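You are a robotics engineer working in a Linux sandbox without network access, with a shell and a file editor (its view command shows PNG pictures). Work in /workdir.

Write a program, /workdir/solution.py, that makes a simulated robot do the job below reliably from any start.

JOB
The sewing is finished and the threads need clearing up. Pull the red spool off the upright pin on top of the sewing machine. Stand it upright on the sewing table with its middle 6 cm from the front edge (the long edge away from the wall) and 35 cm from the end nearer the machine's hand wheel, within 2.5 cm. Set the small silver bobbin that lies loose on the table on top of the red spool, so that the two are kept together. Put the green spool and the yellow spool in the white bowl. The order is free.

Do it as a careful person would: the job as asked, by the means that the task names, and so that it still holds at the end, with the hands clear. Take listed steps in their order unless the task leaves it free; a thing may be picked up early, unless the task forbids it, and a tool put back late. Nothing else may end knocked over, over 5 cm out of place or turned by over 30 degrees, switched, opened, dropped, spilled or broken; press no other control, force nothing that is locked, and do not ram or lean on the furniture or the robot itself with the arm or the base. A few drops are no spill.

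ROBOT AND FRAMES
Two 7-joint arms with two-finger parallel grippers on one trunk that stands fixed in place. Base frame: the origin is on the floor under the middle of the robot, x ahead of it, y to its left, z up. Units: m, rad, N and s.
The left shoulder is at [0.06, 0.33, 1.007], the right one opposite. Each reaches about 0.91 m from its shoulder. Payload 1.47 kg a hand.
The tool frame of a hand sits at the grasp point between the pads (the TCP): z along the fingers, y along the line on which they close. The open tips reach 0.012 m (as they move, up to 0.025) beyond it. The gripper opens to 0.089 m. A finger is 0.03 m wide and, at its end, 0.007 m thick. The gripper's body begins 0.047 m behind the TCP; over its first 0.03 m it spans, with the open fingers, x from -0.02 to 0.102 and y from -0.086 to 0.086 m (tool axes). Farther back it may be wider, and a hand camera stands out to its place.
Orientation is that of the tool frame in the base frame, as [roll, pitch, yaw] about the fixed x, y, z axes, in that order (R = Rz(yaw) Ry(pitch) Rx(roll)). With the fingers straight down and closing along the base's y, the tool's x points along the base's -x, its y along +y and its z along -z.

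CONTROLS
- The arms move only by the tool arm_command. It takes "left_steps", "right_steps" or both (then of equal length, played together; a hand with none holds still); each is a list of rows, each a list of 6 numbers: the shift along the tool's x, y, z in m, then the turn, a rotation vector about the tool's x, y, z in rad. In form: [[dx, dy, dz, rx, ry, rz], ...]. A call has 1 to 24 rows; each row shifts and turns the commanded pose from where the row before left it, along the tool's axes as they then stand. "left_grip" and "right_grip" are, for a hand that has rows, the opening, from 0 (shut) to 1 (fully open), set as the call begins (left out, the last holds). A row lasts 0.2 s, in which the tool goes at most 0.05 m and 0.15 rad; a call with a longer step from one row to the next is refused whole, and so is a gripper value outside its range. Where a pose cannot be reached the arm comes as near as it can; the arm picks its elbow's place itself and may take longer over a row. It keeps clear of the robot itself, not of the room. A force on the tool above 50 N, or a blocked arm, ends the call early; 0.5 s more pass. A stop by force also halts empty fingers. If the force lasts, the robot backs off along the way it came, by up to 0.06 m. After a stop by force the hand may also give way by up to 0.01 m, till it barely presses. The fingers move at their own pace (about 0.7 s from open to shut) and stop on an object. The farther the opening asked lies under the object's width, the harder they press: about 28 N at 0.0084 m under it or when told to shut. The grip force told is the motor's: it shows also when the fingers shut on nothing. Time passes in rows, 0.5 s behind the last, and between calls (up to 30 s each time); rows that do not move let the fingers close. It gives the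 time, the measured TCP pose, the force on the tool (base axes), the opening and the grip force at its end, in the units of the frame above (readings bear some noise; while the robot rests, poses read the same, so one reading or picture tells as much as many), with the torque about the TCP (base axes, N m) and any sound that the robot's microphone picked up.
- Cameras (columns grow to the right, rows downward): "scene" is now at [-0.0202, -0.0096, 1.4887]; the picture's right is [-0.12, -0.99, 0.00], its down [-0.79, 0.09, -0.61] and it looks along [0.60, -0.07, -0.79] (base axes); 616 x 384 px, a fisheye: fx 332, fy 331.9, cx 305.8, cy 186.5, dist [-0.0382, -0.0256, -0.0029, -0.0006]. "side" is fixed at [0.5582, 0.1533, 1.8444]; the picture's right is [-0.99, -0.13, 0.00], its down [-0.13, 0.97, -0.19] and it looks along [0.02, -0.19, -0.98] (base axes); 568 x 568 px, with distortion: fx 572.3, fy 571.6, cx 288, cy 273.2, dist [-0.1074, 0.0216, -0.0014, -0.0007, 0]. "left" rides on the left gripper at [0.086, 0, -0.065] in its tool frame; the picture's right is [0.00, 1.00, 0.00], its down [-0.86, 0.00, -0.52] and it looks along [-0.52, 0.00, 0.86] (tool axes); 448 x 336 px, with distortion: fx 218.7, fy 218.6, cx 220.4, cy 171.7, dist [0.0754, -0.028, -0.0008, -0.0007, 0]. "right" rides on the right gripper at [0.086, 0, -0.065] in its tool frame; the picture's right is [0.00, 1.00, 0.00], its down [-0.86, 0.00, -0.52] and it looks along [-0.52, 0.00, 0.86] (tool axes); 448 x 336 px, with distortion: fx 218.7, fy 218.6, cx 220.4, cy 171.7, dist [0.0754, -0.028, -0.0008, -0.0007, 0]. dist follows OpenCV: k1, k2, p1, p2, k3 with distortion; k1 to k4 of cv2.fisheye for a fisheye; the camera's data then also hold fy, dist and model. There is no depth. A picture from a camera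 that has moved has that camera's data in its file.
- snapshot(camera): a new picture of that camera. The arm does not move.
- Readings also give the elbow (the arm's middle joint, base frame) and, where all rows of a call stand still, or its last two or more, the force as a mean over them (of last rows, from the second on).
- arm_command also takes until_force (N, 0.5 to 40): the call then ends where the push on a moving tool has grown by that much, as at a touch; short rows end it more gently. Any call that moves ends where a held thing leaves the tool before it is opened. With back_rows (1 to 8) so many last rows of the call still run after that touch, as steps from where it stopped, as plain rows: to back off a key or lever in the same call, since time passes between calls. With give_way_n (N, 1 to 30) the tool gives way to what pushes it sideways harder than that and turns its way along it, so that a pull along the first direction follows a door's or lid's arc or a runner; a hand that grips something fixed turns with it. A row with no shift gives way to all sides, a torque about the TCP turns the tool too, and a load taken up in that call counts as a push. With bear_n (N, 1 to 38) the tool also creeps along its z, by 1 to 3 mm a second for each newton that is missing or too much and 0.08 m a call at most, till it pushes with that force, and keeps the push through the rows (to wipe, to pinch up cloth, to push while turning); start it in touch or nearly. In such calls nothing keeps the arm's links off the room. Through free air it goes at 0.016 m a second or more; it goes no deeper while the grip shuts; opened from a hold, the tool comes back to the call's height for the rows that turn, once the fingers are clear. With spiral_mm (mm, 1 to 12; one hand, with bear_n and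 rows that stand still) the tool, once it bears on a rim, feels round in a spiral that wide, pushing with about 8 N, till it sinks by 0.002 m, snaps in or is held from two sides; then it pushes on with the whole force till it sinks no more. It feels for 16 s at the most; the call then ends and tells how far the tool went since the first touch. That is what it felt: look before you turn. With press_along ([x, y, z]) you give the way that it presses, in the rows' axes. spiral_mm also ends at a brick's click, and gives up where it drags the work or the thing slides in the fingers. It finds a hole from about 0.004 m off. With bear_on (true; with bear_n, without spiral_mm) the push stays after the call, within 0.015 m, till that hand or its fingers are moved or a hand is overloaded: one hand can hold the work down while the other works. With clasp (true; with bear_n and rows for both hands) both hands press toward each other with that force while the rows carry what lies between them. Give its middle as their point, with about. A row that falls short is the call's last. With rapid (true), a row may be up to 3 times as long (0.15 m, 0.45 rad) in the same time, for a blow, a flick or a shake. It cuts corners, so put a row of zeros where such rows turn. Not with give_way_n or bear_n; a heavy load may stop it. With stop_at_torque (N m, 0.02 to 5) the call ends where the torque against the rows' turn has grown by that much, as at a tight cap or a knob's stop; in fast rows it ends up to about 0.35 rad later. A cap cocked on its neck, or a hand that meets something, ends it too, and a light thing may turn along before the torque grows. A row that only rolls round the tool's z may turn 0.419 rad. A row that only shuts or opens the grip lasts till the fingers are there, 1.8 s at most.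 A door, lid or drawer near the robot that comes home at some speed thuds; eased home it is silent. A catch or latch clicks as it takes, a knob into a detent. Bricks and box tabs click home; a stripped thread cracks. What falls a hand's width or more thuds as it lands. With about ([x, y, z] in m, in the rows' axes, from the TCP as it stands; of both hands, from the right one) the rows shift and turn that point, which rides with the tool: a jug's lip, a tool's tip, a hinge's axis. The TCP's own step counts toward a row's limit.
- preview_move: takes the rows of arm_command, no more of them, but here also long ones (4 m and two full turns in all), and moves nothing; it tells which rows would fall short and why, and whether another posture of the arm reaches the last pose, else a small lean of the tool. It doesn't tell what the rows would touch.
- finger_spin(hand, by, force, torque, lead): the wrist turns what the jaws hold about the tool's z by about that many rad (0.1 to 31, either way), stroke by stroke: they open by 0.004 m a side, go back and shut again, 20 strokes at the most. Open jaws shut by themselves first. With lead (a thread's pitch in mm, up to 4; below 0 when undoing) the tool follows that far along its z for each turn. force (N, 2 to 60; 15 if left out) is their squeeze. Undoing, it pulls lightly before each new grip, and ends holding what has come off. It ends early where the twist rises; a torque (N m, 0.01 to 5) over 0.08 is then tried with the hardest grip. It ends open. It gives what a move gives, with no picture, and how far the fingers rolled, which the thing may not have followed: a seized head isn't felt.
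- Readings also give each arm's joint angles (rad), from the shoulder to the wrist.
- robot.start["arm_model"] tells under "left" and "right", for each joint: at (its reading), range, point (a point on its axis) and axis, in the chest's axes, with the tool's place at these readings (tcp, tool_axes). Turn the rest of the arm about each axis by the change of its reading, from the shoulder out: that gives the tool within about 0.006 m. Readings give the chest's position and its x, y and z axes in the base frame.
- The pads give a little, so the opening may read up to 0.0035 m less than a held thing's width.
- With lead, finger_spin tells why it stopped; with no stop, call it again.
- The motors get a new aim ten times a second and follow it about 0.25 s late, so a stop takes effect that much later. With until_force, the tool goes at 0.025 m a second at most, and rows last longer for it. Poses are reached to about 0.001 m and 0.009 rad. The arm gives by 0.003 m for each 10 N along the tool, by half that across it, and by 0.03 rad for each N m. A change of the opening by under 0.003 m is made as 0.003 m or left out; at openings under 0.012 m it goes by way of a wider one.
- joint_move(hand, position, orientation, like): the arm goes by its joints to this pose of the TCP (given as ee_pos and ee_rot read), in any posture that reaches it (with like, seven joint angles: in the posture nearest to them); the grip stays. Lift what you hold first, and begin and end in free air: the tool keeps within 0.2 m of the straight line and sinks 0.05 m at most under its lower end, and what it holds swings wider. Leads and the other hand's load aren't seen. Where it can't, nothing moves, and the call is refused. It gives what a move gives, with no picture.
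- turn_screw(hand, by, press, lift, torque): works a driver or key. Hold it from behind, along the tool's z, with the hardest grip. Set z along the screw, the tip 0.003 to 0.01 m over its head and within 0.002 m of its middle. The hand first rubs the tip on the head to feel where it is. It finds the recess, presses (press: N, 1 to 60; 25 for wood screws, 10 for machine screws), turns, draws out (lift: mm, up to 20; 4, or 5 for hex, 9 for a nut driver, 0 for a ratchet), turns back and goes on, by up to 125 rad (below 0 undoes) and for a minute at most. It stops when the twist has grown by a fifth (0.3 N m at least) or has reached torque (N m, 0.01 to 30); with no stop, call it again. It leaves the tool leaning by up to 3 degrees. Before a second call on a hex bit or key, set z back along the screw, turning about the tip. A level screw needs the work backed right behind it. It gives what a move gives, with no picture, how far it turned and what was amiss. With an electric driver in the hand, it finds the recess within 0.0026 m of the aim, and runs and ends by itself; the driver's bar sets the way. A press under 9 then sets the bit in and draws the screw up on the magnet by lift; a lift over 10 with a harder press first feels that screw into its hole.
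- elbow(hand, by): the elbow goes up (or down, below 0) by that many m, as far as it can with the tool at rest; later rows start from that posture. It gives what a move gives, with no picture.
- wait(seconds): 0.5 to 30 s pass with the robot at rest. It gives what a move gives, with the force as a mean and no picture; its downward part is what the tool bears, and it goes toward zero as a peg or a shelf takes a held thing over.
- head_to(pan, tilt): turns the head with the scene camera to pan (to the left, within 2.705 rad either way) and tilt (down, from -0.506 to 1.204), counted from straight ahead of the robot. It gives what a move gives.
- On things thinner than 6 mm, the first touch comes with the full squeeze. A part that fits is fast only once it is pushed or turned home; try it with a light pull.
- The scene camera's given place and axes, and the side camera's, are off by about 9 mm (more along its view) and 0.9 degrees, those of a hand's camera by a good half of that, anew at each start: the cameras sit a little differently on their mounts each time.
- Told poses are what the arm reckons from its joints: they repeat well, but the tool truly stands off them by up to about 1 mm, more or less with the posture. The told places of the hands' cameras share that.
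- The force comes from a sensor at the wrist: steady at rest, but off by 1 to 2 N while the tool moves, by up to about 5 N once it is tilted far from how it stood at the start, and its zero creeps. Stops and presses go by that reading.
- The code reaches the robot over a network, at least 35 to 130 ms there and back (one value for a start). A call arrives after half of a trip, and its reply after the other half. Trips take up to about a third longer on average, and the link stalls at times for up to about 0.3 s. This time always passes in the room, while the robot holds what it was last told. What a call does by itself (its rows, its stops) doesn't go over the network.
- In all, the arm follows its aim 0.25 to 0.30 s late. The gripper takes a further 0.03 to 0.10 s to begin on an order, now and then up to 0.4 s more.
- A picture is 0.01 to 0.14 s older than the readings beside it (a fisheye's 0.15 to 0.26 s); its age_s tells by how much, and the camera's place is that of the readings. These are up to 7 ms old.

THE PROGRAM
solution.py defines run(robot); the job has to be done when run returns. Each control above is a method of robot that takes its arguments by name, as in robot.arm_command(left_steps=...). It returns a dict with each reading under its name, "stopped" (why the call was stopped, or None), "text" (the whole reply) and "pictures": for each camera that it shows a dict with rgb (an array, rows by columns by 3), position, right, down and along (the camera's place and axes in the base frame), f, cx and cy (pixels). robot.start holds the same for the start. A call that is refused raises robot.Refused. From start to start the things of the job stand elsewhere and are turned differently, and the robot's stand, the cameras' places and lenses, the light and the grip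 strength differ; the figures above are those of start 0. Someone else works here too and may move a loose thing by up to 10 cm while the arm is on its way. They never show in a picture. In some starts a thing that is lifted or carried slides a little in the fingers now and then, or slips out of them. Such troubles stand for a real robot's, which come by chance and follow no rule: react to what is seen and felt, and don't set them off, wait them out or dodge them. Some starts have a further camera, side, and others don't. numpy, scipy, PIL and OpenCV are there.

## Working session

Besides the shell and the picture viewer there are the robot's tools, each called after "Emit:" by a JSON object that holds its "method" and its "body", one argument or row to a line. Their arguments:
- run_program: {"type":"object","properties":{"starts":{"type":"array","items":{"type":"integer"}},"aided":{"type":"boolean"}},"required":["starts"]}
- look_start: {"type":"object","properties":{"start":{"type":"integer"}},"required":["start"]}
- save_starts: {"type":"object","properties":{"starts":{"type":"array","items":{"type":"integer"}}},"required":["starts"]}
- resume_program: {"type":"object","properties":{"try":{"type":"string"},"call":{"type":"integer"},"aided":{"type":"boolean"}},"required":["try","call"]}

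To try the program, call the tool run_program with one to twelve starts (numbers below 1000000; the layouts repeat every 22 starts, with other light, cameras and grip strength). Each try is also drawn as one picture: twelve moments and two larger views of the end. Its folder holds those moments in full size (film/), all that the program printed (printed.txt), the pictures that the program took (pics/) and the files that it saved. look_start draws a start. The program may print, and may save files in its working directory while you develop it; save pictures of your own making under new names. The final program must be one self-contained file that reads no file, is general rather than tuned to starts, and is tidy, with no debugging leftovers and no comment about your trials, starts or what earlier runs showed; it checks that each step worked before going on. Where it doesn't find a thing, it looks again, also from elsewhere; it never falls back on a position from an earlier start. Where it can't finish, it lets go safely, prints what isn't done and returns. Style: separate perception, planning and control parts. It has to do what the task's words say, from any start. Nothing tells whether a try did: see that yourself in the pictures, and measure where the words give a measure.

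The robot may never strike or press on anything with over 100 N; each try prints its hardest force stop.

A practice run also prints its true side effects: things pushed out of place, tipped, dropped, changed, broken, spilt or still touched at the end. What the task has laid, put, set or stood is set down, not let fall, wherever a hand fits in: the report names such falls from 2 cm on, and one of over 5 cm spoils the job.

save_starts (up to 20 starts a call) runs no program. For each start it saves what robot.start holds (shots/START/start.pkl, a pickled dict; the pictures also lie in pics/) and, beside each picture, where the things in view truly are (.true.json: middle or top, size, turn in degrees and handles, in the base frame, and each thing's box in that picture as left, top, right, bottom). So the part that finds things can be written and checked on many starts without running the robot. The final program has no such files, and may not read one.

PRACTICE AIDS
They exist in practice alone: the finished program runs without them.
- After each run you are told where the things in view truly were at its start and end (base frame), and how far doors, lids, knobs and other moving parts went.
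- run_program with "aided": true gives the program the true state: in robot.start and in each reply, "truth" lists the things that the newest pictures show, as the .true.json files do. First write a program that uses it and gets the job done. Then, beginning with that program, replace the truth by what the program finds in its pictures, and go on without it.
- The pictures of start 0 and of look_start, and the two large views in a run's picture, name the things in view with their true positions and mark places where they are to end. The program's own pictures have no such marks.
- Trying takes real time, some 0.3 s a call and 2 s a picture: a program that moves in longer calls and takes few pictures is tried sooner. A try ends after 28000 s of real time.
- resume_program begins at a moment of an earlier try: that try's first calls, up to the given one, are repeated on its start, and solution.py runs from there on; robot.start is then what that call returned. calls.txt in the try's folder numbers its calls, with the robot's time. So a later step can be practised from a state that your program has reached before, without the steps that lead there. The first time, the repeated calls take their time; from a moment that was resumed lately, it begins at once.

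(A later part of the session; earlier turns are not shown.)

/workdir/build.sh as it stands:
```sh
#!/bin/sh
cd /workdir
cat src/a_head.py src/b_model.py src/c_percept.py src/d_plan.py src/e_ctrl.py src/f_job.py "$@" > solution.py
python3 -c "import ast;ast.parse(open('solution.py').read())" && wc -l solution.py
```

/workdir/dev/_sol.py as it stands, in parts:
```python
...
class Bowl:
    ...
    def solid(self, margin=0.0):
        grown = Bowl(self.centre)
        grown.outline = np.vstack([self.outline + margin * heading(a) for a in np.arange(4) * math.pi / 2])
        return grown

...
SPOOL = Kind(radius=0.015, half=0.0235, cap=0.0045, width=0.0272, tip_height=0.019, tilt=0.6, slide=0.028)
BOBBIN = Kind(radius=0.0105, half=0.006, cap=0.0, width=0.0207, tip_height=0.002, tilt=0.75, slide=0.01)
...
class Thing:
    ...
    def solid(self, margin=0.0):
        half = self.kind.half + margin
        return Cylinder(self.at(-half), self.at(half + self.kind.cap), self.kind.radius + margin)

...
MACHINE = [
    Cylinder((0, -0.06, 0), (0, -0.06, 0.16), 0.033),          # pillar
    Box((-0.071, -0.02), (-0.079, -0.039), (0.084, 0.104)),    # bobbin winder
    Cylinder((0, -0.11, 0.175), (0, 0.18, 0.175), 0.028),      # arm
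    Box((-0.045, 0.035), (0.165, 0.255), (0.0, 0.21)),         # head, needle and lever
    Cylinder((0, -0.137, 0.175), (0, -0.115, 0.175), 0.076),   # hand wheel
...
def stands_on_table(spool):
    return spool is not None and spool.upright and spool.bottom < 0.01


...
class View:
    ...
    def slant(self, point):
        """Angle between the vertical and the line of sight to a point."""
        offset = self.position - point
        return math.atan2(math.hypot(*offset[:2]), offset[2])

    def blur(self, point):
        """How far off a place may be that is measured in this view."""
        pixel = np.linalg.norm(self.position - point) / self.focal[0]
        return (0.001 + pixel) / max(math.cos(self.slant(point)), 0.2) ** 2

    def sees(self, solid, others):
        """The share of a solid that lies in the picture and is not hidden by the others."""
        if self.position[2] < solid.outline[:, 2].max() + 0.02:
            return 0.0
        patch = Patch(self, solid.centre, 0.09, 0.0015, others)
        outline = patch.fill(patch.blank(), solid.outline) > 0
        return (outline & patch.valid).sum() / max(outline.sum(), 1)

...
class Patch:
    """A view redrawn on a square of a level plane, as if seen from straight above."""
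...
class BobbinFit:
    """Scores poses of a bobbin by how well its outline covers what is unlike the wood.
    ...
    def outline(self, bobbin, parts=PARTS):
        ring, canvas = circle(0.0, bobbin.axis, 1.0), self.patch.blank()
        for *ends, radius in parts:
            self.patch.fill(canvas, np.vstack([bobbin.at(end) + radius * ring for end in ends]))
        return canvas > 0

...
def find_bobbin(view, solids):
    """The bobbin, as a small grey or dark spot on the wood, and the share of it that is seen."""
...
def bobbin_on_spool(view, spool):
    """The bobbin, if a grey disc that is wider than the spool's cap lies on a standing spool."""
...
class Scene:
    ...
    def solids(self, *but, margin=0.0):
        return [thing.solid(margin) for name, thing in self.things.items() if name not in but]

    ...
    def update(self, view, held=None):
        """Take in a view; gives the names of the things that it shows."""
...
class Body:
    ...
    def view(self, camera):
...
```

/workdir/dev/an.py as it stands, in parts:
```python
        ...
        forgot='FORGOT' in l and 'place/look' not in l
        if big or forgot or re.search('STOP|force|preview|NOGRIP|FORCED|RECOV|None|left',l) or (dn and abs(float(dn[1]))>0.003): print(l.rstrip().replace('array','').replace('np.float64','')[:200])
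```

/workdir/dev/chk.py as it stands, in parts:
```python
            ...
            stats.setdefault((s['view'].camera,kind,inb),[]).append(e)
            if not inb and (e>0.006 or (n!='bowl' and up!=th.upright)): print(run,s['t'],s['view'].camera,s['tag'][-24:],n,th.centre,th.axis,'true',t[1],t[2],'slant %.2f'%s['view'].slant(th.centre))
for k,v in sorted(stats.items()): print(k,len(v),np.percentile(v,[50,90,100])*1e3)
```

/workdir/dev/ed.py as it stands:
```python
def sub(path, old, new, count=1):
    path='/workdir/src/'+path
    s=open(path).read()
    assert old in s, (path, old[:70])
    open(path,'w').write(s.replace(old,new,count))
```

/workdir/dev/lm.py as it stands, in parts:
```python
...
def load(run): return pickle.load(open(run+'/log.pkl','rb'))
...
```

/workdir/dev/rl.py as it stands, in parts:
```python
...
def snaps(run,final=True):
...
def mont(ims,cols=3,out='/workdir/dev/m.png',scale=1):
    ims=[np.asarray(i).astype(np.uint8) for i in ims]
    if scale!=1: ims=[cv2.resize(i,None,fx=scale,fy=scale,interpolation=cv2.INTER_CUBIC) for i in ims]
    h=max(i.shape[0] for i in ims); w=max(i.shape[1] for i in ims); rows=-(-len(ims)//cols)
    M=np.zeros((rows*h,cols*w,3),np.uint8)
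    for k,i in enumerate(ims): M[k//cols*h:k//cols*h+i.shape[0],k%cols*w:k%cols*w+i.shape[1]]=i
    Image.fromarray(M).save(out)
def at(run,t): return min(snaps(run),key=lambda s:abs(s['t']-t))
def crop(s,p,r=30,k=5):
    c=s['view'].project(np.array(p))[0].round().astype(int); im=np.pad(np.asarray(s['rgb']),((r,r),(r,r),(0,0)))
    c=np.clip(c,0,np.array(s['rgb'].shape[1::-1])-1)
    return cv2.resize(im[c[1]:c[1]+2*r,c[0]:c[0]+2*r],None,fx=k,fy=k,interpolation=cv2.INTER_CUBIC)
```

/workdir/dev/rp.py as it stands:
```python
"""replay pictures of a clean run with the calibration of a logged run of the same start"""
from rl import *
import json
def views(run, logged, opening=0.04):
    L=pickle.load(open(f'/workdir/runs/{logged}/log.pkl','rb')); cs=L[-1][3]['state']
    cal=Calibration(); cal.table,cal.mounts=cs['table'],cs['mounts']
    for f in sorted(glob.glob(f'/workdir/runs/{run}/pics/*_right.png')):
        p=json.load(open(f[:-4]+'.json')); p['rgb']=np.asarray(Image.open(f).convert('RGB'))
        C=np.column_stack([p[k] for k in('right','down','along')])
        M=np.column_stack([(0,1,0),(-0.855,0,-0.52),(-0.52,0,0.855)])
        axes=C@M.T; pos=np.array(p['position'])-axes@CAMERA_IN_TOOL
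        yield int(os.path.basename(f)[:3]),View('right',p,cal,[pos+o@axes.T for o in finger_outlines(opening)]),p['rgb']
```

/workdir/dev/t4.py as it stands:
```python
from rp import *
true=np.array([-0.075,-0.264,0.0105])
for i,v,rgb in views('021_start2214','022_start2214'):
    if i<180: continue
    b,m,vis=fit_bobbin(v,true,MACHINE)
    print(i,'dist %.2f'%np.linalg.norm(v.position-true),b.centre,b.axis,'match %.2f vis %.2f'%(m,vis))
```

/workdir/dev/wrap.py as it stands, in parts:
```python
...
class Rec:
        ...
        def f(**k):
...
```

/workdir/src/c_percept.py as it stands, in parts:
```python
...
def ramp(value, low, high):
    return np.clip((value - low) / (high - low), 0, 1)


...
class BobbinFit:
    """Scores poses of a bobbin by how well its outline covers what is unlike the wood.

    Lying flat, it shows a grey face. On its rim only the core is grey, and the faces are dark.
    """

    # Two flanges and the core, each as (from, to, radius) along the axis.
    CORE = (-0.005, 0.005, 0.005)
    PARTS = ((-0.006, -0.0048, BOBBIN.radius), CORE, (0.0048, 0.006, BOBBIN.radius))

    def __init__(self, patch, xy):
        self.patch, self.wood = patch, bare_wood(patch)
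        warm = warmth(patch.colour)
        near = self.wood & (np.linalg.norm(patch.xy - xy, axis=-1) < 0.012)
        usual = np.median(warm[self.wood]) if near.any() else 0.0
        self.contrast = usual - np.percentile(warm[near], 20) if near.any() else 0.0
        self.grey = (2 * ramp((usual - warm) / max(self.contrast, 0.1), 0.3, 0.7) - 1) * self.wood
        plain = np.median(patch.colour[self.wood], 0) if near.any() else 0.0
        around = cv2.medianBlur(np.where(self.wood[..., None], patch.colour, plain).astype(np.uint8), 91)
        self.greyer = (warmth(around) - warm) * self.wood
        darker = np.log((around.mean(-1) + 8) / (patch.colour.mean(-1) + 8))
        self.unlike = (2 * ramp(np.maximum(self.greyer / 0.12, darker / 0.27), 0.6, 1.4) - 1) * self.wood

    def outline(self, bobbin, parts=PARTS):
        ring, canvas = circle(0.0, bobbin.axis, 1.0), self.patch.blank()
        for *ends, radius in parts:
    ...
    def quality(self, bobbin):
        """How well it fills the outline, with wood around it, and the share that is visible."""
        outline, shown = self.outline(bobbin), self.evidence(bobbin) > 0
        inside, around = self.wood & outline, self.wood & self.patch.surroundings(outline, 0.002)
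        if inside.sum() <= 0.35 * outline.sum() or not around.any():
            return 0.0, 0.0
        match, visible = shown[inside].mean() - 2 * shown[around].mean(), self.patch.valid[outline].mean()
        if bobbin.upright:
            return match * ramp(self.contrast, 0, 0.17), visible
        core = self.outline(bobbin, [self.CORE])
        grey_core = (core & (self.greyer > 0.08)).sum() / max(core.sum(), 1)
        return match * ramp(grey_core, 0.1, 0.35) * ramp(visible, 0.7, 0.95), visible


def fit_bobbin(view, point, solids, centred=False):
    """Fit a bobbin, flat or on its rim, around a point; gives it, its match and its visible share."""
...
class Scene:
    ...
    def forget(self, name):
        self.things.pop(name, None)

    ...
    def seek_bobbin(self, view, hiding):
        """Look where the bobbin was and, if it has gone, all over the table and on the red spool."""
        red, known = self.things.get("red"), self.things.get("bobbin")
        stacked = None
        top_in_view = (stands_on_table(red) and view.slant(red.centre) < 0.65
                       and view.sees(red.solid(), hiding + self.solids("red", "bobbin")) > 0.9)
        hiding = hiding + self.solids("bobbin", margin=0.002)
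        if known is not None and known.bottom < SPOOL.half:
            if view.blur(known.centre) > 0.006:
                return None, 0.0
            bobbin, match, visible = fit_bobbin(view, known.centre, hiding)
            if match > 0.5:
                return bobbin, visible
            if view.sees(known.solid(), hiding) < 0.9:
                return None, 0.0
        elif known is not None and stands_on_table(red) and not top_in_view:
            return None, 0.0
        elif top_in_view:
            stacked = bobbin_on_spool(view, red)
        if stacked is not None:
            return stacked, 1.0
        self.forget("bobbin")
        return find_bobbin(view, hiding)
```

```bash
cd /workdir && wc -l solution.py && cut -c1-190 runs/023_start2214/trace.txt | sed 's/array//g; s/np.float64//g' | head -150
```

```text
1937 solution.py
 174.7 scene prepare/find_table bow[-0.134  0.077  0.   ](-5,-15) gre[-0.121  0.091  0.042](-3,-18) yel[-0.155  0.067  0.042](3,-15) red[-0.173 -0.027  0.024](-3,-13) cpu 0.2
 174.7 scene prepare/find_table bow[-0.141  0.083  0.   ](-7,-9) gre[-0.127  0.097  0.042](-7,-13) yel[-0.163  0.073  0.042](1,-10) red[-0.182 -0.021  0.024](-5,-7) cpu 0.2
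 190.8 right use/survey yel[-0.159  0.077  0.042] red bob[-0.044 -0.345  0.006] cpu 0.7
 190.8 right use/survey  cpu 0.1
 190.8 right use/survey yel red cpu 0.2
 190.8 right use/survey bow[-0.144  0.081  0.   ] yel red cpu 0.3
 198.6 GRASP bobbin ('right', ([-0.054, -0.348,  0.026]), ([14., 64.]), (0.71)) cpu 0.4
 199.8   route [([-0.097, -0.358,  0.137]), ([-0.097, -0.358,  0.067])] cpu 0.0
 203.9 right pick/close_in/check_on/look bob(0,0) cpu 0.1
 208.1 right pick/check_on/look bob(0,0) cpu 0.1
 210.3 PLACE [-0.188 -0.027  0.073] [48. 64.] 0.1 held [-0.014 -0.     0.018] cpu 0.0
 210.3   route [([-0.2  , -0.14 ,  0.044]), ([-0.215, -0.057,  0.097])] cpu 0.0
 212.2    STOP place/go/follow stopped in row 6 (right hand): the held thing left the tool; the commanded pose is now the measured one
 216.1 right recover/look bob[-0.087 -0.269  0.011][0.884 0.467 0.   ](0,-2) cpu 0.8
 220.0 scene recover/overview bow(0,0) yel(-1,-2) red(-1,-1) cpu 0.2
 220.0 RECOVERED
 220.0 GRASP bobbin ('right', ([-0.084, -0.269,  0.028]), ([11.,  0.]), (3.31)) cpu 0.4
 224.3 right pick/close_in/check_on/look bob(-2,-4) cpu 0.2
 228.6 right pick/check_on/look bobbin:FORGOT cpu 0.9
 231.7 right pick/close_in/check_on/look bob[-0.084 -0.269  0.011][0.931 0.366 0.   ](-3,-3) cpu 0.1
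 238.0 PLACE [-0.197 -0.025  0.056] [18. 90.] 0.22 held [-0.003 -0.     0.017] cpu 0.0
 238.0   route [([-0.2  , -0.14 ,  0.046]), ([-0.235, -0.038,  0.08 ])] cpu 0.0
 243.1 right place/look bow(0,0) yel(-1,-2) bobbin:FORGOT cpu 0.2
 243.1 PLACE [-0.195 -0.025  0.056] [18. 90.] 0.39 held [-0.003  0.     0.015] cpu 0.0
 245.2 right place/check_on/look bow(0,0) yel(-1,-2) red(-1,-1) cpu 0.3
 249.5 DOWN 0.005
 252.2 right place/release/check_on/look bow(0,0) yel(-1,-2) bob[-0.181 -0.02   0.058] cpu 0.3
 258.3 scene overview bow(0,0) yel(-1,-2) red(-1,-1) bobbin:FORGOT cpu 0.2
 260.9 right search/look red(-1,-1) cpu 0.7
 264.6 right search/look bow(0,-1) gre[-0.13   0.093  0.042](0,-2) yel(-1,-2) cpu 0.7
 268.4 right search/look  cpu 0.8
 271.1 right search/look  cpu 0.7
 271.1   route [([-0.12 , -0.14 ,  0.249]), ([-0.075, -0.035,  0.277])] cpu 0.0
 276.6 right search/look  cpu 0.7
 299.0 left search/use/survey bow gre yel bob[-0.179 -0.016  0.053] cpu 0.3
 299.0 left search/use/survey bow gre yel cpu 0.2
 299.0 left search/use/survey bow gre yel bob cpu 0.3
 299.0 left search/use/survey bow gre yel red bob cpu 0.3
 305.0 left search/look bow(0,1) gre(0,0) yel(0,1) red(0,0) cpu 0.3
 307.8 left search/look  cpu 0.1
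 310.0 left search/look  cpu 0.1
 318.7 right inspect/search/look red(0,0) bobbin:FORGOT cpu 0.5
 321.4 right inspect/search/look bow(0,-1) gre(0,0) yel(-1,-3) cpu 0.9
 324.6 right inspect/search/look  cpu 0.9
 327.5 right inspect/search/look  cpu 0.8
 327.5   route [([-0.12 , -0.14 ,  0.249]), ([-0.075, -0.035,  0.277])] cpu 0.0
 332.1 right inspect/search/look  cpu 0.7
 344.6 left inspect/search/look bow(0,0) gre(-1,0) yel(-1,0) red(0,0) cpu 0.9
 348.6 left inspect/search/look bob[-0.097  0.184  0.011][-0.682  0.732  0.   ](-82,-200) cpu 0.6
 351.8 scene inspect/overview bow(0,0) gre(-1,0) yel(-1,0) red(0,0) cpu 0.2
 351.8 GRASP bobbin None cpu 0.3
 351.8 GRASP bobbin ('left', ([-0.103,  0.191,  0.035]), ([-47.,  56.]), (2.49)) cpu 0.5
 357.2 left pick/close_in/check_on/look bow(0,0) gre(-1,0) yel(-1,0) bobbin:FORGOT cpu 0.8
 369.0 right search/look red(0,0) cpu 0.4
 371.6 right search/look bow[-0.142  0.085  0.   ](-1,-4) gre(-1,0) yel(-1,-2) cpu 0.9
 374.7 right search/look  cpu 0.9
 377.7 right search/look  cpu 0.7
 377.7   route [([-0.12 , -0.14 ,  0.247]), ([-0.075, -0.035,  0.277])] cpu 0.0
 382.2 right search/look bow(-1,-4) cpu 0.8
 393.3 left search/look bow(-1,-1) gre(-1,-1) yel(-1,-1) red(0,0) cpu 0.8
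 396.5 left search/look bob[-0.094  0.191  0.011][-0.707  0.707  0.   ](-86,-207) cpu 0.7
 396.5 GRASP bobbin None cpu 0.3
 396.5 GRASP bobbin ('left', ([-0.101,  0.198,  0.033]), ([-45.,  64.]), (2.32)) cpu 0.5
 401.5 left pick/close_in/check_on/look bow(-1,-1) gre(-1,-1) yel(-1,-1) bobbin:FORGOT cpu 1.0
 412.2 right search/look red(0,0) cpu 0.7
 415.1 right search/look bow(0,-1) gre(-1,-1) yel(-1,-2) cpu 0.9
 418.3 right search/look  cpu 1.1
 421.4 right search/look  cpu 0.7
 421.4   route [([-0.12 , -0.14 ,  0.248]), ([-0.075, -0.035,  0.277])] cpu 0.0
 426.7 right search/look bow(0,-1) cpu 0.8
 437.1 left search/look bow[-0.144  0.078  0.   ](1,3) gre(0,3) yel[-0.158  0.068  0.042](0,3) red(0,0) cpu 1.0
 440.4 left search/look bob[-0.097  0.186  0.011][ 0.622 -0.783  0.   ](-82,-202) cpu 0.7
 440.4 GRASP bobbin ('left', ([-0.099,  0.189,  0.038]), ([128., -32.]), (10.52)) cpu 0.4
 448.0 left pick/close_in/check_on/look bob(-82,-202) cpu 0.2
 451.7 left pick/check_on/look  cpu 0.1
 454.1 left pick/close_in/check_on/look bob(-82,-202) cpu 0.2
 460.4 NOGRIP 0.0
 469.5 scene recover/overview bow(1,3) gre(0,3) yel(0,3) red(0,0) cpu 0.2
 469.5 RECOVERED
 469.5 GRASP bobbin ('left', ([-0.099,  0.189,  0.038]), ([128., -32.]), (10.52)) cpu 0.3
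 476.7 left pick/close_in/check_on/look bob(-82,-202) cpu 0.3
 481.0 left pick/check_on/look  cpu 0.2
 483.3 left pick/close_in/check_on/look bob(-82,-202) cpu 0.2
 488.1 NOGRIP 0.0
 496.3 scene recover/overview bow(1,3) gre(0,3) yel(0,3) red(0,0) cpu 0.2
 496.3 RECOVERED
 496.3 GRASP bobbin ('left', ([-0.099,  0.189,  0.038]), ([128., -32.]), (12.52)) cpu 0.4
 502.8 left pick/close_in/check_on/look bob(-82,-202) cpu 0.3
 506.4 left pick/check_on/look  cpu 0.1
 508.8 left pick/close_in/check_on/look bobbin:FORGOT cpu 1.5
 523.2 right search/look red(0,0) cpu 0.6
 526.0 right search/look bow[-0.143  0.083  0.   ](0,-1) gre(0,3) yel[-0.157  0.074  0.042](-1,-3) cpu 0.9
 530.2 right search/look  cpu 0.8
 533.7 right search/look  cpu 0.7
 533.7   route [([-0.12 , -0.14 ,  0.249]), ([-0.075, -0.035,  0.277])] cpu 0.0
 538.5 right search/look bow(0,-1) cpu 0.8
 549.6 left search/look bow(0,2) gre(0,1) yel[-0.158  0.07   0.042](0,1) red(0,0) cpu 0.9
 552.9 left search/look bob[-0.097  0.186  0.011][ 0.651 -0.759  0.   ](-82,-202) cpu 0.7
 552.9 GRASP bobbin None cpu 0.3
 552.9 GRASP bobbin ('left', ([-0.107,  0.192,  0.031]), ([-32.,  72.]), (4.53)) cpu 0.5
 558.1 left pick/close_in/check_on/look bow(0,2) gre(0,1) yel(0,1) bobbin:FORGOT cpu 1.1
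 571.3 right search/look red(0,0) cpu 0.5
 574.0 right search/look bow(-1,0) gre(0,1) yel(-1,-2) cpu 1.0
 578.0 right search/look  cpu 0.9
 580.8 right search/look  cpu 0.7
 580.8   route [([-0.12, -0.14,  0.25]), ([-0.075, -0.035,  0.277])] cpu 0.0
 586.0 right search/look bow(-1,0) cpu 0.7
 597.2 left search/look bow(1,2) gre(1,2) yel[-0.158  0.069  0.042](1,2) red(0,0) cpu 1.0
 600.5 left search/look bob[-0.097  0.185  0.011][ 0.622 -0.783  0.   ](-82,-201) cpu 0.7
 600.5 GRASP bobbin ('left', ([-0.1  ,  0.188,  0.038]), ([128., -32.]), (16.46)) cpu 0.4
 608.6 left pick/close_in/check_on/look bob(-82,-201) cpu 0.3
 612.0 left pick/check_on/look  cpu 0.2
 614.1 left pick/close_in/check_on/look bob(-82,-201) cpu 0.2
 619.0 NOGRIP 0.0
 627.3 scene recover/overview bow(1,2) gre(1,2) yel(1,2) red(0,0) cpu 0.2
 627.3 RECOVERED
 627.3 GRASP bobbin ('left', ([-0.1  ,  0.188,  0.038]), ([128., -32.]), (16.47)) cpu 0.4
 634.0 left pick/close_in/check_on/look bob(-82,-201) cpu 0.2
 637.5 left pick/check_on/look  cpu 0.2
 639.7 left pick/close_in/check_on/look bob(-82,-201) cpu 0.2
 644.3 NOGRIP 0.0
 652.4 scene recover/overview bow(1,2) gre(1,2) yel(1,2) red(0,0) cpu 0.2
 652.4 RECOVERED
 662.6 right inspect/search/look bow(1,2) bobbin:FORGOT cpu 1.1
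 667.0 right inspect/search/look red(0,0) cpu 0.7
 669.9 right inspect/search/look bow(0,-1) gre(1,2) yel[-0.157  0.073  0.042](0,-2) cpu 0.9
 673.9 right inspect/search/look  cpu 0.9
 677.5 right inspect/search/look  cpu 0.7
 677.5   route [([-0.12 , -0.14 ,  0.248]), ([-0.075, -0.035,  0.277])] cpu 0.0
 682.8 right inspect/search/look bow(0,-1) cpu 0.7
 693.9 left inspect/search/look bow(0,2) gre(-1,1) yel(0,1) red(0,0) cpu 0.9
 697.8 left inspect/search/look bob[-0.096  0.185  0.011][ 0.622 -0.783  0.   ](-84,-201) cpu 0.7
 700.3 scene inspect/overview bow(0,2) gre(-1,1) yel(0,1) red(0,0) cpu 0.2
 703.2 END table [0.816 0.061 0.762 0.001]
```

```bash
cd /workdir/dev && cat > v1.py <<'EOF'
from rl import *
S=list(snaps('023_start2214'))
ims=[]
for t in (243.1,245.2,252.2,260.9,264.6,318.7,321.4,344.6,348.6,448.0):
    s=min(S,key=lambda s:abs(s['t']-t))
    ims.append(cv2.putText(np.array(s['rgb']).copy(),str(t),(5,20),0,.7,(255,255,0),2))
    red=s['scene'].things['red']; v=s['view']
    print(t,'slant %.2f'%v.slant(red.centre),'sees %.2f'%v.sees(red.solid(),MACHINE),bobbin_on_spool(v,red),red.centre,[x for x in s['truth'] if x[0]=='bobbin'])
for t in (260.9,264.6,318.7,321.4,344.6):
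    s=min(S,key=lambda s:abs(s['t']-t)); ims.append(crop(s,(-0.181,-0.018,0.055),28,6))
s=min(S,key=lambda s:abs(s['t']-348.6)); ims.append(crop(s,(-0.097,0.185,0.01),28,6))
mont(ims,4)
EOF
python3 v1.py
```

```text
243.1 slant 0.70 sees 0.80 None [-0.181 -0.02   0.024] [('bobbin', array([-0.219, -0.032,  0.073]), 167)]
245.2 slant 0.51 sees 0.63 None [-0.181 -0.02   0.024] [('bobbin', array([-0.179, -0.018,  0.065]), 168)]
252.2 slant 0.42 sees 0.70 Thing(name='bobbin', centre=array([-0.181, -0.015,  0.053]), axis=array([0., 0., 1.])) [-0.181 -0.02   0.024] [('bobbin', array([-0.18 , -0.016,  0.051]), 180)]
260.9 slant 0.72 sees 0.70 None [-0.181 -0.02   0.024] [('bobbin', array([-0.18 , -0.016,  0.051]), 180)]
264.6 slant 0.12 sees 0.74 Thing(name='bobbin', centre=array([-0.179, -0.015,  0.053]), axis=array([0., 0., 1.])) [-0.181 -0.02   0.024] [('bobbin', array([-0.18 , -0.016,  0.051]), 180)]
318.7 slant 0.72 sees 0.64 None [-0.181 -0.021  0.024] [('bobbin', array([-0.18 , -0.016,  0.051]), 180)]
321.4 slant 0.11 sees 0.83 Thing(name='bobbin', centre=array([-0.179, -0.014,  0.053]), axis=array([0., 0., 1.])) [-0.181 -0.021  0.024] [('bobbin', array([-0.18 , -0.016,  0.051]), 180)]
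344.6 slant 0.61 sees 1.00 Thing(name='bobbin', centre=array([-0.178, -0.017,  0.053]), axis=array([0., 0., 1.])) [-0.181 -0.021  0.024] [('bobbin', array([-0.18 , -0.016,  0.051]), 180)]
348.6 slant 0.98 sees 0.00 None [-0.181 -0.021  0.024] [('bobbin', array([-0.18 , -0.016,  0.051]), 180)]
448.0 slant 1.32 sees 1.00 None [-0.181 -0.021  0.024] [('bobbin', array([-0.18 , -0.016,  0.051]), 180)]
```

View /workdir/dev/m.png

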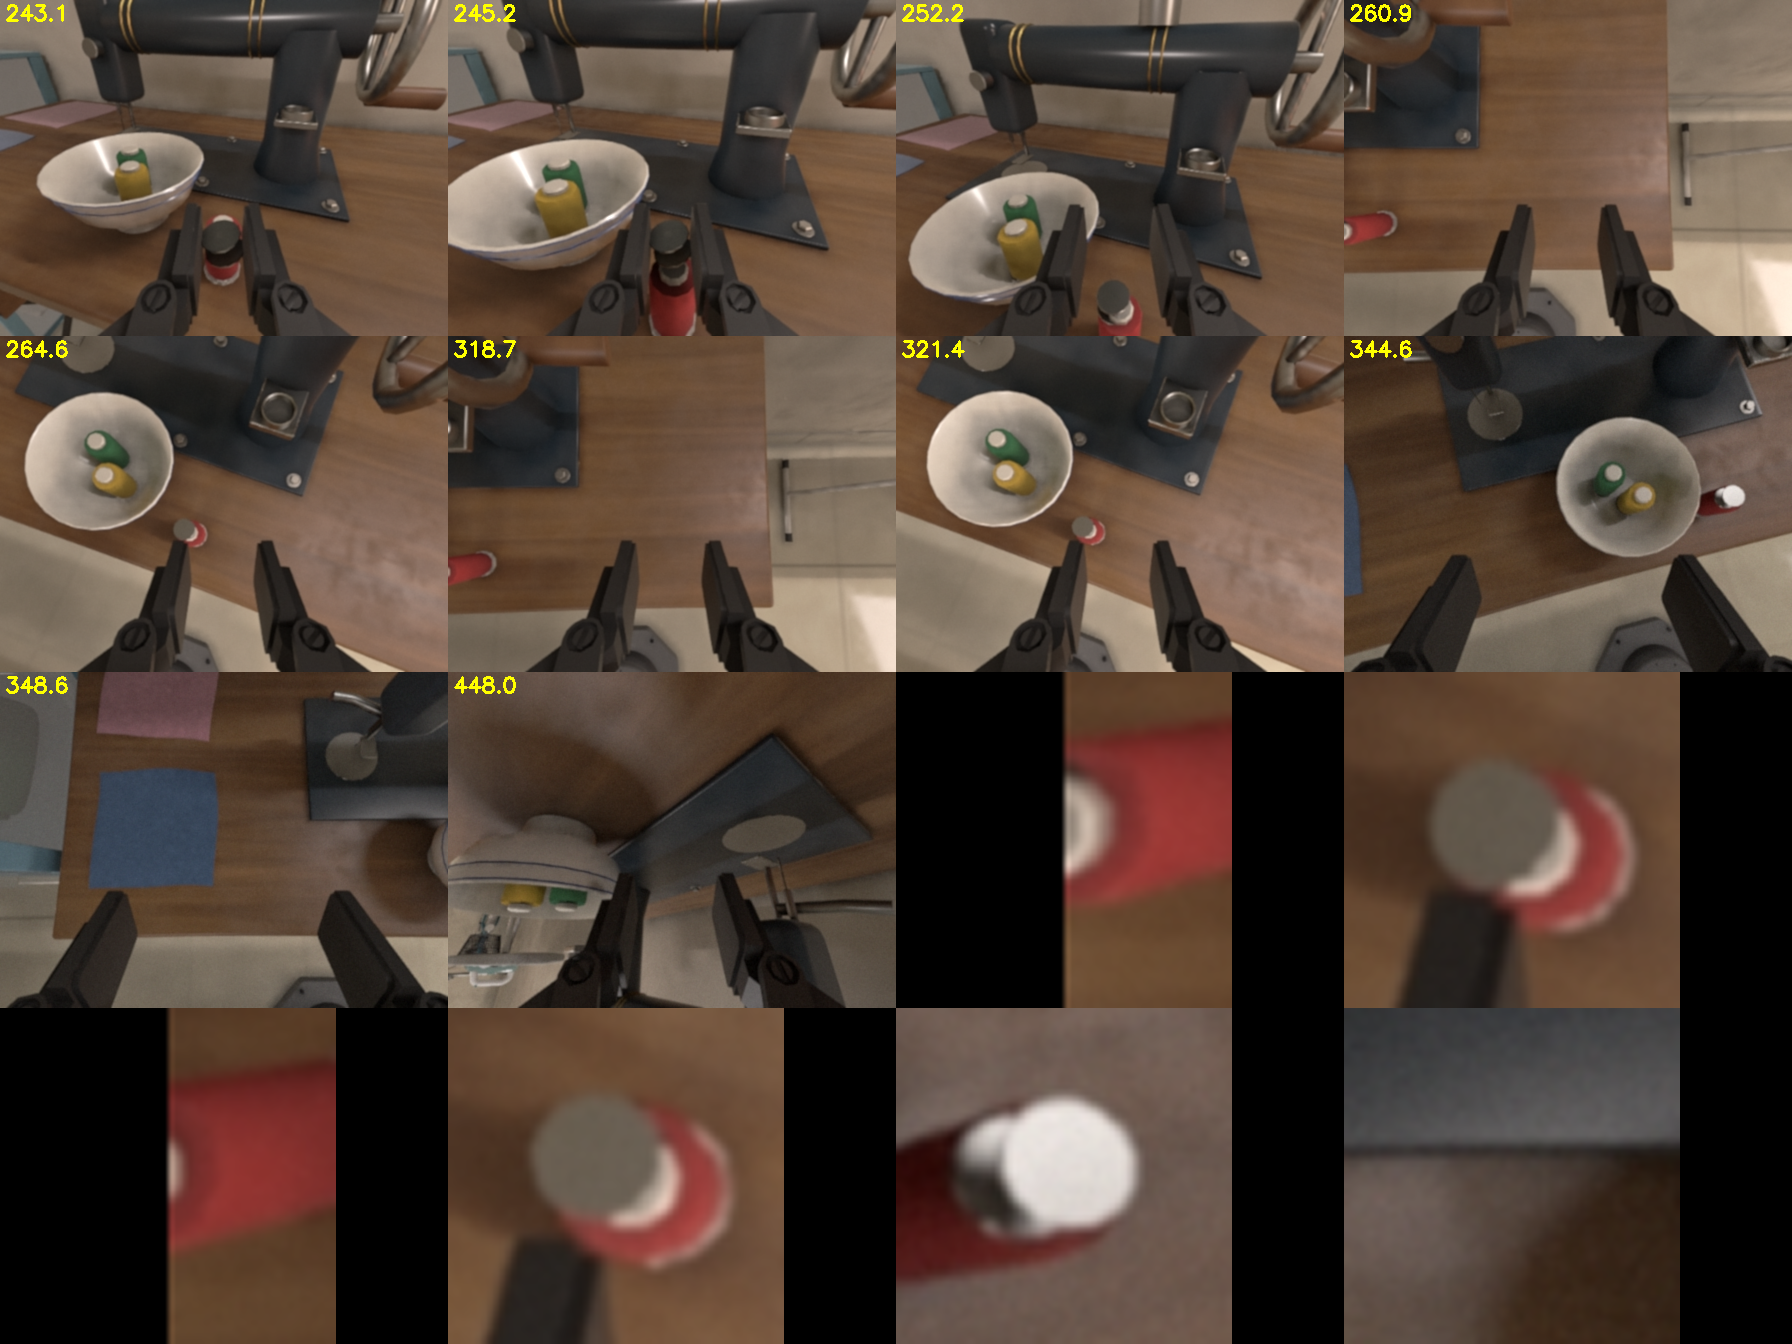

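```bash
cd /workdir/dev && cat t2.py; echo ------; cat t3.py; ls ../runs | awk -F_ '{print $1}' | uniq -c | tr '\n' ' '; ls ../runs/*/log.pkl | wc -l; nproc
```

```text
from rl import *
import _sol
rows=[]
old=_sol.fit_bobbin
def spy(view,point,solids,centred=False):
    if centred: return old(view,point,solids,True)
    r=old(view,point,solids)
    T=[t for t in s['truth'] if t[0]=='bobbin']
    e=min([np.linalg.norm((t[1]-r[0].centre)[:2]) for t in T]+[1])
    if view.blur(point)<0.008: rows.append((run,s['t'],r[0].centre,r[0].upright,r[1],r[2],view.slant(point),e,T[0][2] if T else None,s['tag'][-20:]))
    return r
_sol.fit_bobbin=spy
for d in sorted(sum((glob.glob('/workdir/runs/'+a+'*/log.pkl') for a in sys.argv[2:]),[])):
    run=d.split('/')[-2]
    for s in snaps(run):
        if s['view'].camera=='scene' or not s['truth']: continue
        if s['held'] is not None and s['held'].name=='bobbin': continue
        sc=s['scene']; sc.errors={n:1 for n in sc.things}; sc.seek_bobbin=lambda *a:(None,0); sc.update(s['view'],s['held'])
        hid=MACHINE+([] if s['held'] is None else [s['held'].solid(0.006)])+sc.solids('bobbin',margin=0.002)
        _sol.find_bobbin(s['view'],hid)
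pickle.dump(rows,open(sys.argv[1],'wb'))
------
import pickle,numpy as np
np.set_printoptions(precision=3,suppress=True,linewidth=200)
R=pickle.load(open('r1.pkl','rb'))+pickle.load(open('r2.pkl','rb'))
pr=lambda k,r:print(k,r[0],r[1],r[2],'flat' if r[3] else 'RIM',np.round(r[4:8],3),r[9])
T=[r for r in R if r[7]<0.012]
flat=[r for r in T if not 30<r[8]<150]; rim=[r for r in T if 30<r[8]<150]
print(len(flat),'flat',np.percentile([r[4] for r in flat if r[5]>0.8],[0,2,10,50]))
for r in flat:
    if not r[3] or (r[4]<0.72 and r[5]>0.8): pr('flat',r)
for r in rim: pr('rim',r)
for r in R:
    if r[7]>=0.012 and r[4]>0.55 and r[5]>0.75: pr('FALSE',r)
      1 003       1 004       2 005       8 006       2 007       8 008       1 009       1 010       6 011       6 012       5 013       1 014       1 015       1 016      11 017      11 018       8 019      11 020      11 021       2 022       1 023 72
2
```

```bash
cd /workdir/dev && cat > t5.py <<'EOF'
from rp import *
import _sol
rows=[]
old=_sol.fit_bobbin
def spy(view,point,solids,centred=False):
    if centred: return old(view,point,solids,True)
    r=old(view,point,solids)
    if r[1]>0.35 and view.blur(point)<0.008:
        T=[t for t in s['truth'] if t[0]=='bobbin']
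        e=min([np.linalg.norm((t[1]-r[0].centre)[:2]) for t in T]+[1])
        p=Patch(view,r[0].centre,0.036,0.0005,solids); f=BobbinFit(p,r[0].centre[:2]); o=f.outline(r[0])
        dist=ndimage.distance_transform_edt(o==0)*p.step; band=(dist>0.002)&(dist<0.009)
        L=np.log(p.colour.mean(-1)+8)
        fine=np.abs(cv2.GaussianBlur(L.astype(np.float32),(0,0),1.5)-cv2.GaussianBlur(L.astype(np.float32),(0,0),6))
        ins=o&f.wood
        rows.append(dict(run=run,t=s['t'],c=r[0].centre,flat=r[0].upright,match=r[1],vis=r[2],e=e,tilt=T[0][2] if T else None,
            spread=np.ptp(np.percentile(L[ins],[10,90])),fine=fine[ins].mean(),band=f.wood[band].mean(),onwood=f.wood[o].mean(),
            dist=np.linalg.norm(view.position-r[0].centre),img=crop(s,r[0].centre,24,4) if not r[0].upright or e>0.012 else None))
    return r
_sol.fit_bobbin=spy
k=int(sys.argv[1])
if k==0:
    run='021_start2214'
    for i,v,rgb in views(run,'022_start2214'):
        if i>=180:
            s=dict(t=i,truth=[('bobbin',np.array([-0.075,-0.264,0.0105]),90)],view=v,rgb=rgb); spy(v,s['truth'][0][1],MACHINE)
for d in sorted(glob.glob('/workdir/runs/*/log.pkl'))[::-1][k::2]:
    run=d.split('/')[-2]
    try:
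      for s in snaps(run):
        if s['view'].camera=='scene' or not s['truth']: continue
        if s['held'] is not None and s['held'].name=='bobbin': continue
        sc=s['scene']; sc.errors={n:1 for n in sc.things}; sc.seek_bobbin=lambda *a:(None,0); sc.update(s['view'],s['held'])
        hid=MACHINE+([] if s['held'] is None else [s['held'].solid(0.006)])+sc.solids('bobbin',margin=0.002)
        _sol.find_bobbin(s['view'],hid)
    except Exception as ex: print(run,repr(ex))
    pickle.dump(rows,open(f'f{k}.pkl','wb'))
EOF
export OMP_NUM_THREADS=1 OPENBLAS_NUM_THREADS=1; (python3 t5.py 0 > t5_0.log 2>&1 & sleep 3; python3 t5.py 1 > t5_1.log 2>&1; wait); cat t5_*.log
```

```text
006_start865 KeyError('state')
006_start627 KeyError('state')
006_start412 KeyError('state')
006_start204 KeyError('state')
005_start8 KeyError('state')
004_start0 KeyError('state')
006_start770 KeyError('state')
006_start520 KeyError('state')
006_start313 KeyError('state')
006_start105 KeyError('state')
005_start2 KeyError('state')
003_start0 KeyError('state')
```

```bash
cd /workdir && cp dev/final_a.py solution.py && cd dev && cat > t6.py <<'EOF'
from rl import *
R=pickle.load(open('f0.pkl','rb'))+pickle.load(open('f1.pkl','rb'))
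pr=lambda k,r:print(k,r['run'],r['t'],r['c'],'flat' if r['flat'] else 'RIM',' '.join('%s %.2f'%(n,r[n]) for n in('match','vis','spread','fine','band','onwood','dist')))
rim=[r for r in R if r['e']<0.012 and 30<r['tilt']<150]
flat=[r for r in R if r['e']<0.012 and not 30<r['tilt']<150]
false=[r for r in R if r['e']>=0.012]
print(len(rim),len(flat),len(false))
for nm,G in(('rim',rim),('flat',flat),('false rim',[r for r in false if not r['flat']]),('false flat',[r for r in false if r['flat']])):
    print(nm,len(G))
    for n in('match','spread','fine','band','onwood'): print('  ',n,np.percentile([r[n] for r in G],[0,2,10,50,90,100]))
for r in false:
    if r['match']>0.58 and r['vis']>0.75: pr('FALSE',r)
EOF
python3 t6.py
```

```text
46 599 270
rim 46
   match [0.609 0.624 0.715 0.815 0.903 0.927]
   spread [0.432 0.537 0.576 0.71  0.844 1.029]
   fine [0.088 0.093 0.098 0.118 0.166 0.174]
   band [0.791 0.815 0.955 1.    1.    1.   ]
   onwood [0.913 0.991 1.    1.    1.    1.   ]
flat 599
   match [0.729 0.808 0.871 0.951 0.99  1.   ]
   spread [0.057 0.136 0.194 0.407 1.021 1.581]
   fine [0.014 0.026 0.038 0.074 0.137 0.235]
   band [0.195 0.35  0.511 0.984 1.    1.   ]
   onwood [0.353 0.393 0.632 1.    1.    1.   ]
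false rim 35
   match [0.352 0.364 0.392 0.544 0.753 0.793]
   spread [0.06  0.079 0.129 0.437 0.867 0.871]
   fine [0.018 0.018 0.02  0.055 0.128 0.132]
   band [0.347 0.359 0.442 0.49  0.645 0.745]
   onwood [0.35  0.362 0.389 0.56  0.835 0.965]
false flat 235
   match [0.352 0.359 0.377 0.471 0.694 0.977]
   spread [0.031 0.05  0.066 0.121 0.256 0.876]
   fine [0.006 0.008 0.01  0.018 0.058 0.15 ]
   band [0.191 0.246 0.289 0.442 0.612 1.   ]
   onwood [0.349 0.364 0.398 0.605 0.855 1.   ]
FALSE 023_start2214 288.4 [-0.235  0.154  0.011] RIM match 0.65 vis 1.00 spread 0.14 fine 0.04 band 0.53 onwood 0.64 dist 0.35
FALSE 023_start2214 291.0 [-0.23   0.155  0.011] RIM match 0.67 vis 1.00 spread 0.06 fine 0.04 band 0.61 onwood 0.75 dist 0.27
FALSE 023_start2214 299.0 [-0.237  0.151  0.011] RIM match 0.59 vis 1.00 spread 0.09 fine 0.02 band 0.51 onwood 0.56 dist 0.26
FALSE 023_start2214 307.8 [-0.096  0.188  0.011] RIM match 0.79 vis 1.00 spread 0.21 fine 0.02 band 0.52 onwood 0.56 dist 0.35
FALSE 023_start2214 348.6 [-0.097  0.184  0.011] RIM match 0.77 vis 1.00 spread 0.28 fine 0.02 band 0.53 onwood 0.62 dist 0.35
FALSE 023_start2214 396.5 [-0.094  0.191  0.011] RIM match 0.76 vis 1.00 spread 0.18 fine 0.02 band 0.48 onwood 0.41 dist 0.35
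FALSE 023_start2214 440.4 [-0.097  0.186  0.011] RIM match 0.75 vis 1.00 spread 0.28 fine 0.02 band 0.53 onwood 0.62 dist 0.35
FALSE 023_start2214 552.9 [-0.097  0.186  0.011] RIM match 0.76 vis 1.00 spread 0.28 fine 0.02 band 0.54 onwood 0.65 dist 0.35
FALSE 023_start2214 600.5 [-0.097  0.185  0.011] RIM match 0.74 vis 1.00 spread 0.31 fine 0.02 band 0.54 onwood 0.65 dist 0.35
FALSE 023_start2214 697.8 [-0.096  0.185  0.011] RIM match 0.74 vis 1.00 spread 0.27 fine 0.02 band 0.52 onwood 0.56 dist 0.35
FALSE 018_start1038 47.3 [-0.159 -0.348  0.006] flat match 0.59 vis 0.83 spread 0.08 fine 0.01 band 0.38 onwood 0.83 dist 0.16
FALSE 013_start1011 189.8 [-0.19  -0.057  0.006] flat match 0.61 vis 0.84 spread 0.09 fine 0.02 band 0.41 onwood 0.85 dist 0.16
FALSE 012_start1011 287.4 [-0.184  0.014  0.006] flat match 0.59 vis 0.78 spread 0.26 fine 0.10 band 0.63 onwood 0.78 dist 0.37
FALSE 022_start2219 64.0 [-0.095 -0.023  0.006] flat match 0.65 vis 0.95 spread 0.15 fine 0.04 band 0.28 onwood 0.51 dist 0.26
FALSE 018_start1041 15.2 [-0.196  0.093  0.006] flat match 0.68 vis 0.88 spread 0.08 fine 0.01 band 0.67 onwood 0.88 dist 0.48
FALSE 017_start1027 46.2 [-0.164 -0.359  0.006] flat match 0.63 vis 0.87 spread 0.14 fine 0.02 band 0.43 onwood 0.82 dist 0.15
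FALSE 013_start1017 259.8 [-0.189 -0.047  0.006] flat match 0.63 vis 0.90 spread 0.08 fine 0.02 band 0.42 onwood 0.91 dist 0.16
FALSE 013_start1010 50.5 [-0.112 -0.191  0.006] flat match 0.69 vis 0.76 spread 0.14 fine 0.03 band 0.36 onwood 0.77 dist 0.15
FALSE 013_start1010 50.5 [-0.112 -0.191  0.006] flat match 0.69 vis 0.75 spread 0.14 fine 0.03 band 0.36 onwood 0.77 dist 0.15
FALSE 013_start1010 317.2 [-0.157 -0.186  0.006] flat match 0.61 vis 1.00 spread 0.19 fine 0.02 band 0.89 onwood 1.00 dist 0.13
FALSE 013_start1010 331.1 [-0.157 -0.187  0.006] flat match 0.61 vis 1.00 spread 0.18 fine 0.02 band 0.90 onwood 1.00 dist 0.13
FALSE 012_start1010 49.9 [-0.112 -0.191  0.006] flat match 0.62 vis 0.79 spread 0.14 fine 0.03 band 0.38 onwood 0.79 dist 0.15
```

```bash
cd /workdir/dev && cat > t7.py <<'EOF'
from rl import *
rows=[]
for d in sorted(glob.glob('/workdir/runs/0[12]*/log.pkl')):
    run=d.split('/')[-2]
    for s in snaps(run):
        v=s['view']; sc=s['scene']; red=sc.things.get('red')
        if v.camera=='scene' or not stands_on_table(red) or not s['truth']: continue
        if s['held'] is not None and s['held'].name in('bobbin','red'): continue
        if not any(t[0]=='thread spool' and np.linalg.norm(t[1]-red.centre)<0.008 for t in s['truth']): continue
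        hid=MACHINE+([] if s['held'] is None else [s['held'].solid(0.006)])+sc.solids('red','bobbin')
        top=Thing('bobbin',red.at(SPOOL.half+BOBBIN.half))
        st=any(t[0]=='bobbin' and np.linalg.norm(t[1]-top.centre)<0.012 for t in s['truth'])
        rows.append((run,s['t'],v.slant(red.centre),v.sees(top.solid(),hid),v.sees(red.solid(),hid),st,bobbin_on_spool(v,red) is not None,s['tag'][-25:]))
pickle.dump(rows,open('f2.pkl','wb'))
import collections
for lo,hi in((0,.5),(.5,.7),(.7,.8),(.8,.9),(.9,1.01)):
  for a,b in((0,.65),(.65,.85),(.85,2)):
    print((lo,hi),(a,b),dict(collections.Counter((bool(r[5]),r[6]) for r in rows if lo<=r[3]<hi and a<=r[2]<b)))
for r in rows:
    if r[5]!=r[6] and r[3]>0.6 and r[2]<0.65: print(r[:2],np.round(r[2:5],2),r[5:])
EOF
python3 t7.py
```

```text
(0, 0.5) (0, 0.65) {(True, False): 24, (False, False): 12}
(0, 0.5) (0.65, 0.85) {(False, False): 24, (True, False): 15}
(0, 0.5) (0.85, 2) {(False, False): 92, (True, False): 42}
(0.5, 0.7) (0, 0.65) {(False, False): 2, (True, True): 3}
(0.5, 0.7) (0.65, 0.85) {(False, False): 3}
(0.5, 0.7) (0.85, 2) {}
(0.7, 0.8) (0, 0.65) {(True, True): 4, (False, False): 2}
(0.7, 0.8) (0.65, 0.85) {(False, False): 3, (True, True): 1}
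(0.7, 0.8) (0.85, 2) {}
(0.8, 0.9) (0, 0.65) {(False, False): 1, (True, True): 1}
(0.8, 0.9) (0.65, 0.85) {(False, False): 3}
(0.8, 0.9) (0.85, 2) {}
(0.9, 1.01) (0, 0.65) {(False, False): 60, (True, True): 95}
(0.9, 1.01) (0.65, 0.85) {(False, False): 4, (True, True): 1}
(0.9, 1.01) (0.85, 2) {}/workdir/dev/_sol.py:837: RuntimeWarning: Mean of empty slice.
  return grey[patch.fill(patch.blank(), disc(xy)) > 0].mean()
numpy/_core/_methods.py:144: RuntimeWarning: invalid value encountered in scalar divide
  ret = ret.dtype.type(ret / rcount)
```

```bash
cd /workdir/dev && cat > e2.py <<'EOF'
from ed import sub
sub('c_percept.py','''        stacked = None
        top_in_view = (stands_on_table(red) and view.slant(red.centre) < 0.65
                       and view.sees(red.solid(), hiding + self.solids("red", "bobbin")) > 0.9)
        hiding = hiding + self.solids("bobbin", margin=0.002)
        if known is not None and known.bottom < SPOOL.half:
            if view.blur(known.centre) > 0.006:
                return None, 0.0
            bobbin, match, visible = fit_bobbin(view, known.centre, hiding)
            if match > 0.5:
                return bobbin, visible
            if view.sees(known.solid(), hiding) < 0.9:
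                return None, 0.0
        elif known is not None and stands_on_table(red) and not top_in_view:
            return None, 0.0
        elif top_in_view:
            stacked = bobbin_on_spool(view, red)
        if stacked is not None:
            return stacked, 1.0
        self.forget("bobbin")
        return find_bobbin(view, hiding)
''','''        covering = hiding + self.solids("bobbin", margin=0.002)
        if known is not None and known.bottom < SPOOL.half:
            if view.blur(known.centre) > 0.006:
                return None, 0.0
            bobbin, match, visible = fit_bobbin(view, known.centre, covering)
            if match > 0.5:
                return bobbin, visible
            if view.sees(known.solid(), covering) < 0.9:
                return None, 0.0
        elif stands_on_table(red):
            top = Thing("bobbin", red.at(SPOOL.half + BOBBIN.half)).solid()
            visible = view.sees(top, hiding + self.solids("red", "bobbin")) if view.slant(red.centre) < 0.7 else 0.0
            stacked = bobbin_on_spool(view, red) if visible > 0.6 else None
            if stacked is not None or (known is not None and visible < 0.9):
                return stacked, visible
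        self.forget("bobbin")
        return find_bobbin(view, covering)
''')
sub('c_percept.py','''    Lying flat, it shows a grey face. On its rim only the core is grey, and the faces are dark.
''','''    Lying flat, it shows a grey face. On its rim only the core is grey and the faces are dark,
    and it is its fine detail that tells it from a shadow.
''')
sub('c_percept.py','''        self.unlike = (2 * ramp(np.maximum(self.greyer / 0.12, darker / 0.27), 0.6, 1.4) - 1) * self.wood
''','''        self.unlike = (2 * ramp(np.maximum(self.greyer / 0.12, darker / 0.27), 0.6, 1.4) - 1) * self.wood
        light = np.log(patch.colour.mean(-1) + 8)
        self.detail = np.abs(cv2.GaussianBlur(light, (0, 0), 1.5) - cv2.GaussianBlur(light, (0, 0), 6))
''')
sub('c_percept.py','''        return match * ramp(grey_core, 0.1, 0.35) * ramp(visible, 0.7, 0.95), visible
''','''        detail = self.detail[inside].mean()
        return match * ramp(grey_core, 0.1, 0.35) * ramp(detail, 0.03, 0.065) * ramp(visible, 0.7, 0.95), visible
''')
EOF
python3 e2.py && python3 t4.py | awk '{print $1,$3,$(NF-2)}' | tr '\n' ';' && cd .. && ./build.sh dev/wrap.py
```

```text
188 0.19 0.71;199 0.16 0.72;205 0.12 0.04;211 0.27 0.74;217 0.16 0.70;222 0.12 0.00;228 0.27 0.75;235 0.16 0.88;238 0.12 -0.00;244 0.27 0.77;251 0.16 0.86;255 0.12 -0.07;261 0.27 0.74;268 0.16 0.67;272 0.12 0.01;278 0.27 0.75;285 0.16 0.79;288 0.11 0.01;294 0.27 0.78;300 0.16 0.63;305 0.12 -0.01;311 0.27 0.75;317 0.16 0.87;322 0.12 -0.00;328 0.27 0.75;334 0.16 0.88;338 0.12 -0.00;345 0.27 0.75;349 0.24 0.90;358 0.40 0.00;1938 solution.py
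```

Emit:
{"method": "resume_program", "body": {
  "try": "021_start2214",
  "call": 143,
  "aided": true
}}

```text
start 2214: the program ran to its end; ended at 251 s after 74 calls; force stops 0; side effects: none; picture: runs/024_start2214/film.png
truly, at the start (base frame, m): thread spool middle [0.815, 0.06, 0.991], turned 0.0 degrees; sewing table middle [0.815, 0.17, 0.378], turned -90.0 degrees; bobbin middle [0.772, -0.286, 0.766], turned -47.0 degrees; thread spool middle [0.617, -0.082, 0.783], turned -23.0 degrees; batter bowl middle [0.672, 0.143, 0.794], turned 83.0 degrees; thread spool middle [0.7, -0.233, 0.783], turned 73.0 degrees
truly, at the end (base frame, m): thread spool middle [0.634, 0.04, 0.783], turned 21.0 degrees; sewing table middle [0.815, 0.17, 0.378], turned -90.0 degrees; bobbin middle [0.634, 0.041, 0.813], turned -13.0 degrees; thread spool middle [0.686, 0.153, 0.802], turned 7.0 degrees; batter bowl middle [0.672, 0.143, 0.794], turned 83.0 degrees; thread spool middle [0.658, 0.132, 0.802], turned 102.0 degrees
truly, parts that move: sewing machine wheel turns from 0 (shut) to 360 (open) degrees: 0 at the start, 0 to 0 on the way, 0 at the end; upper right sewing drawer slides from 0 (shut) to 281 (open) mm: 0 at the start, 0 to 0 on the way, 0 at the end; bottom right notions cabinet drawer slides from 0 (shut) to 125 (open) mm: 0 at the start, 0 to 0 on the way, 0 at the end; third right notions cabinet drawer slides from 0 (shut) to 125 (open) mm: 0 at the start, 0 to 0 on the way, 0 at the end; bottom third notions cabinet drawer slides from 0 (shut) to 125 (open) mm: 0 at the start, 0 to 0 on the way, 0 at the end; second right notions cabinet drawer slides from 0 (shut) to 125 (open) mm: 0 at the start, 0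 to 0 on the way, 0 at the end; lower right sewing drawer slides from 0 (shut) to 281 (open) mm: 0 at the start, 0 to 0 on the way, 0 at the end; presser foot lever slides from 0 (shut) to 20 (open) mm: 0 at the start, 0 to 0 on the way, 0 at the end
Done.
```

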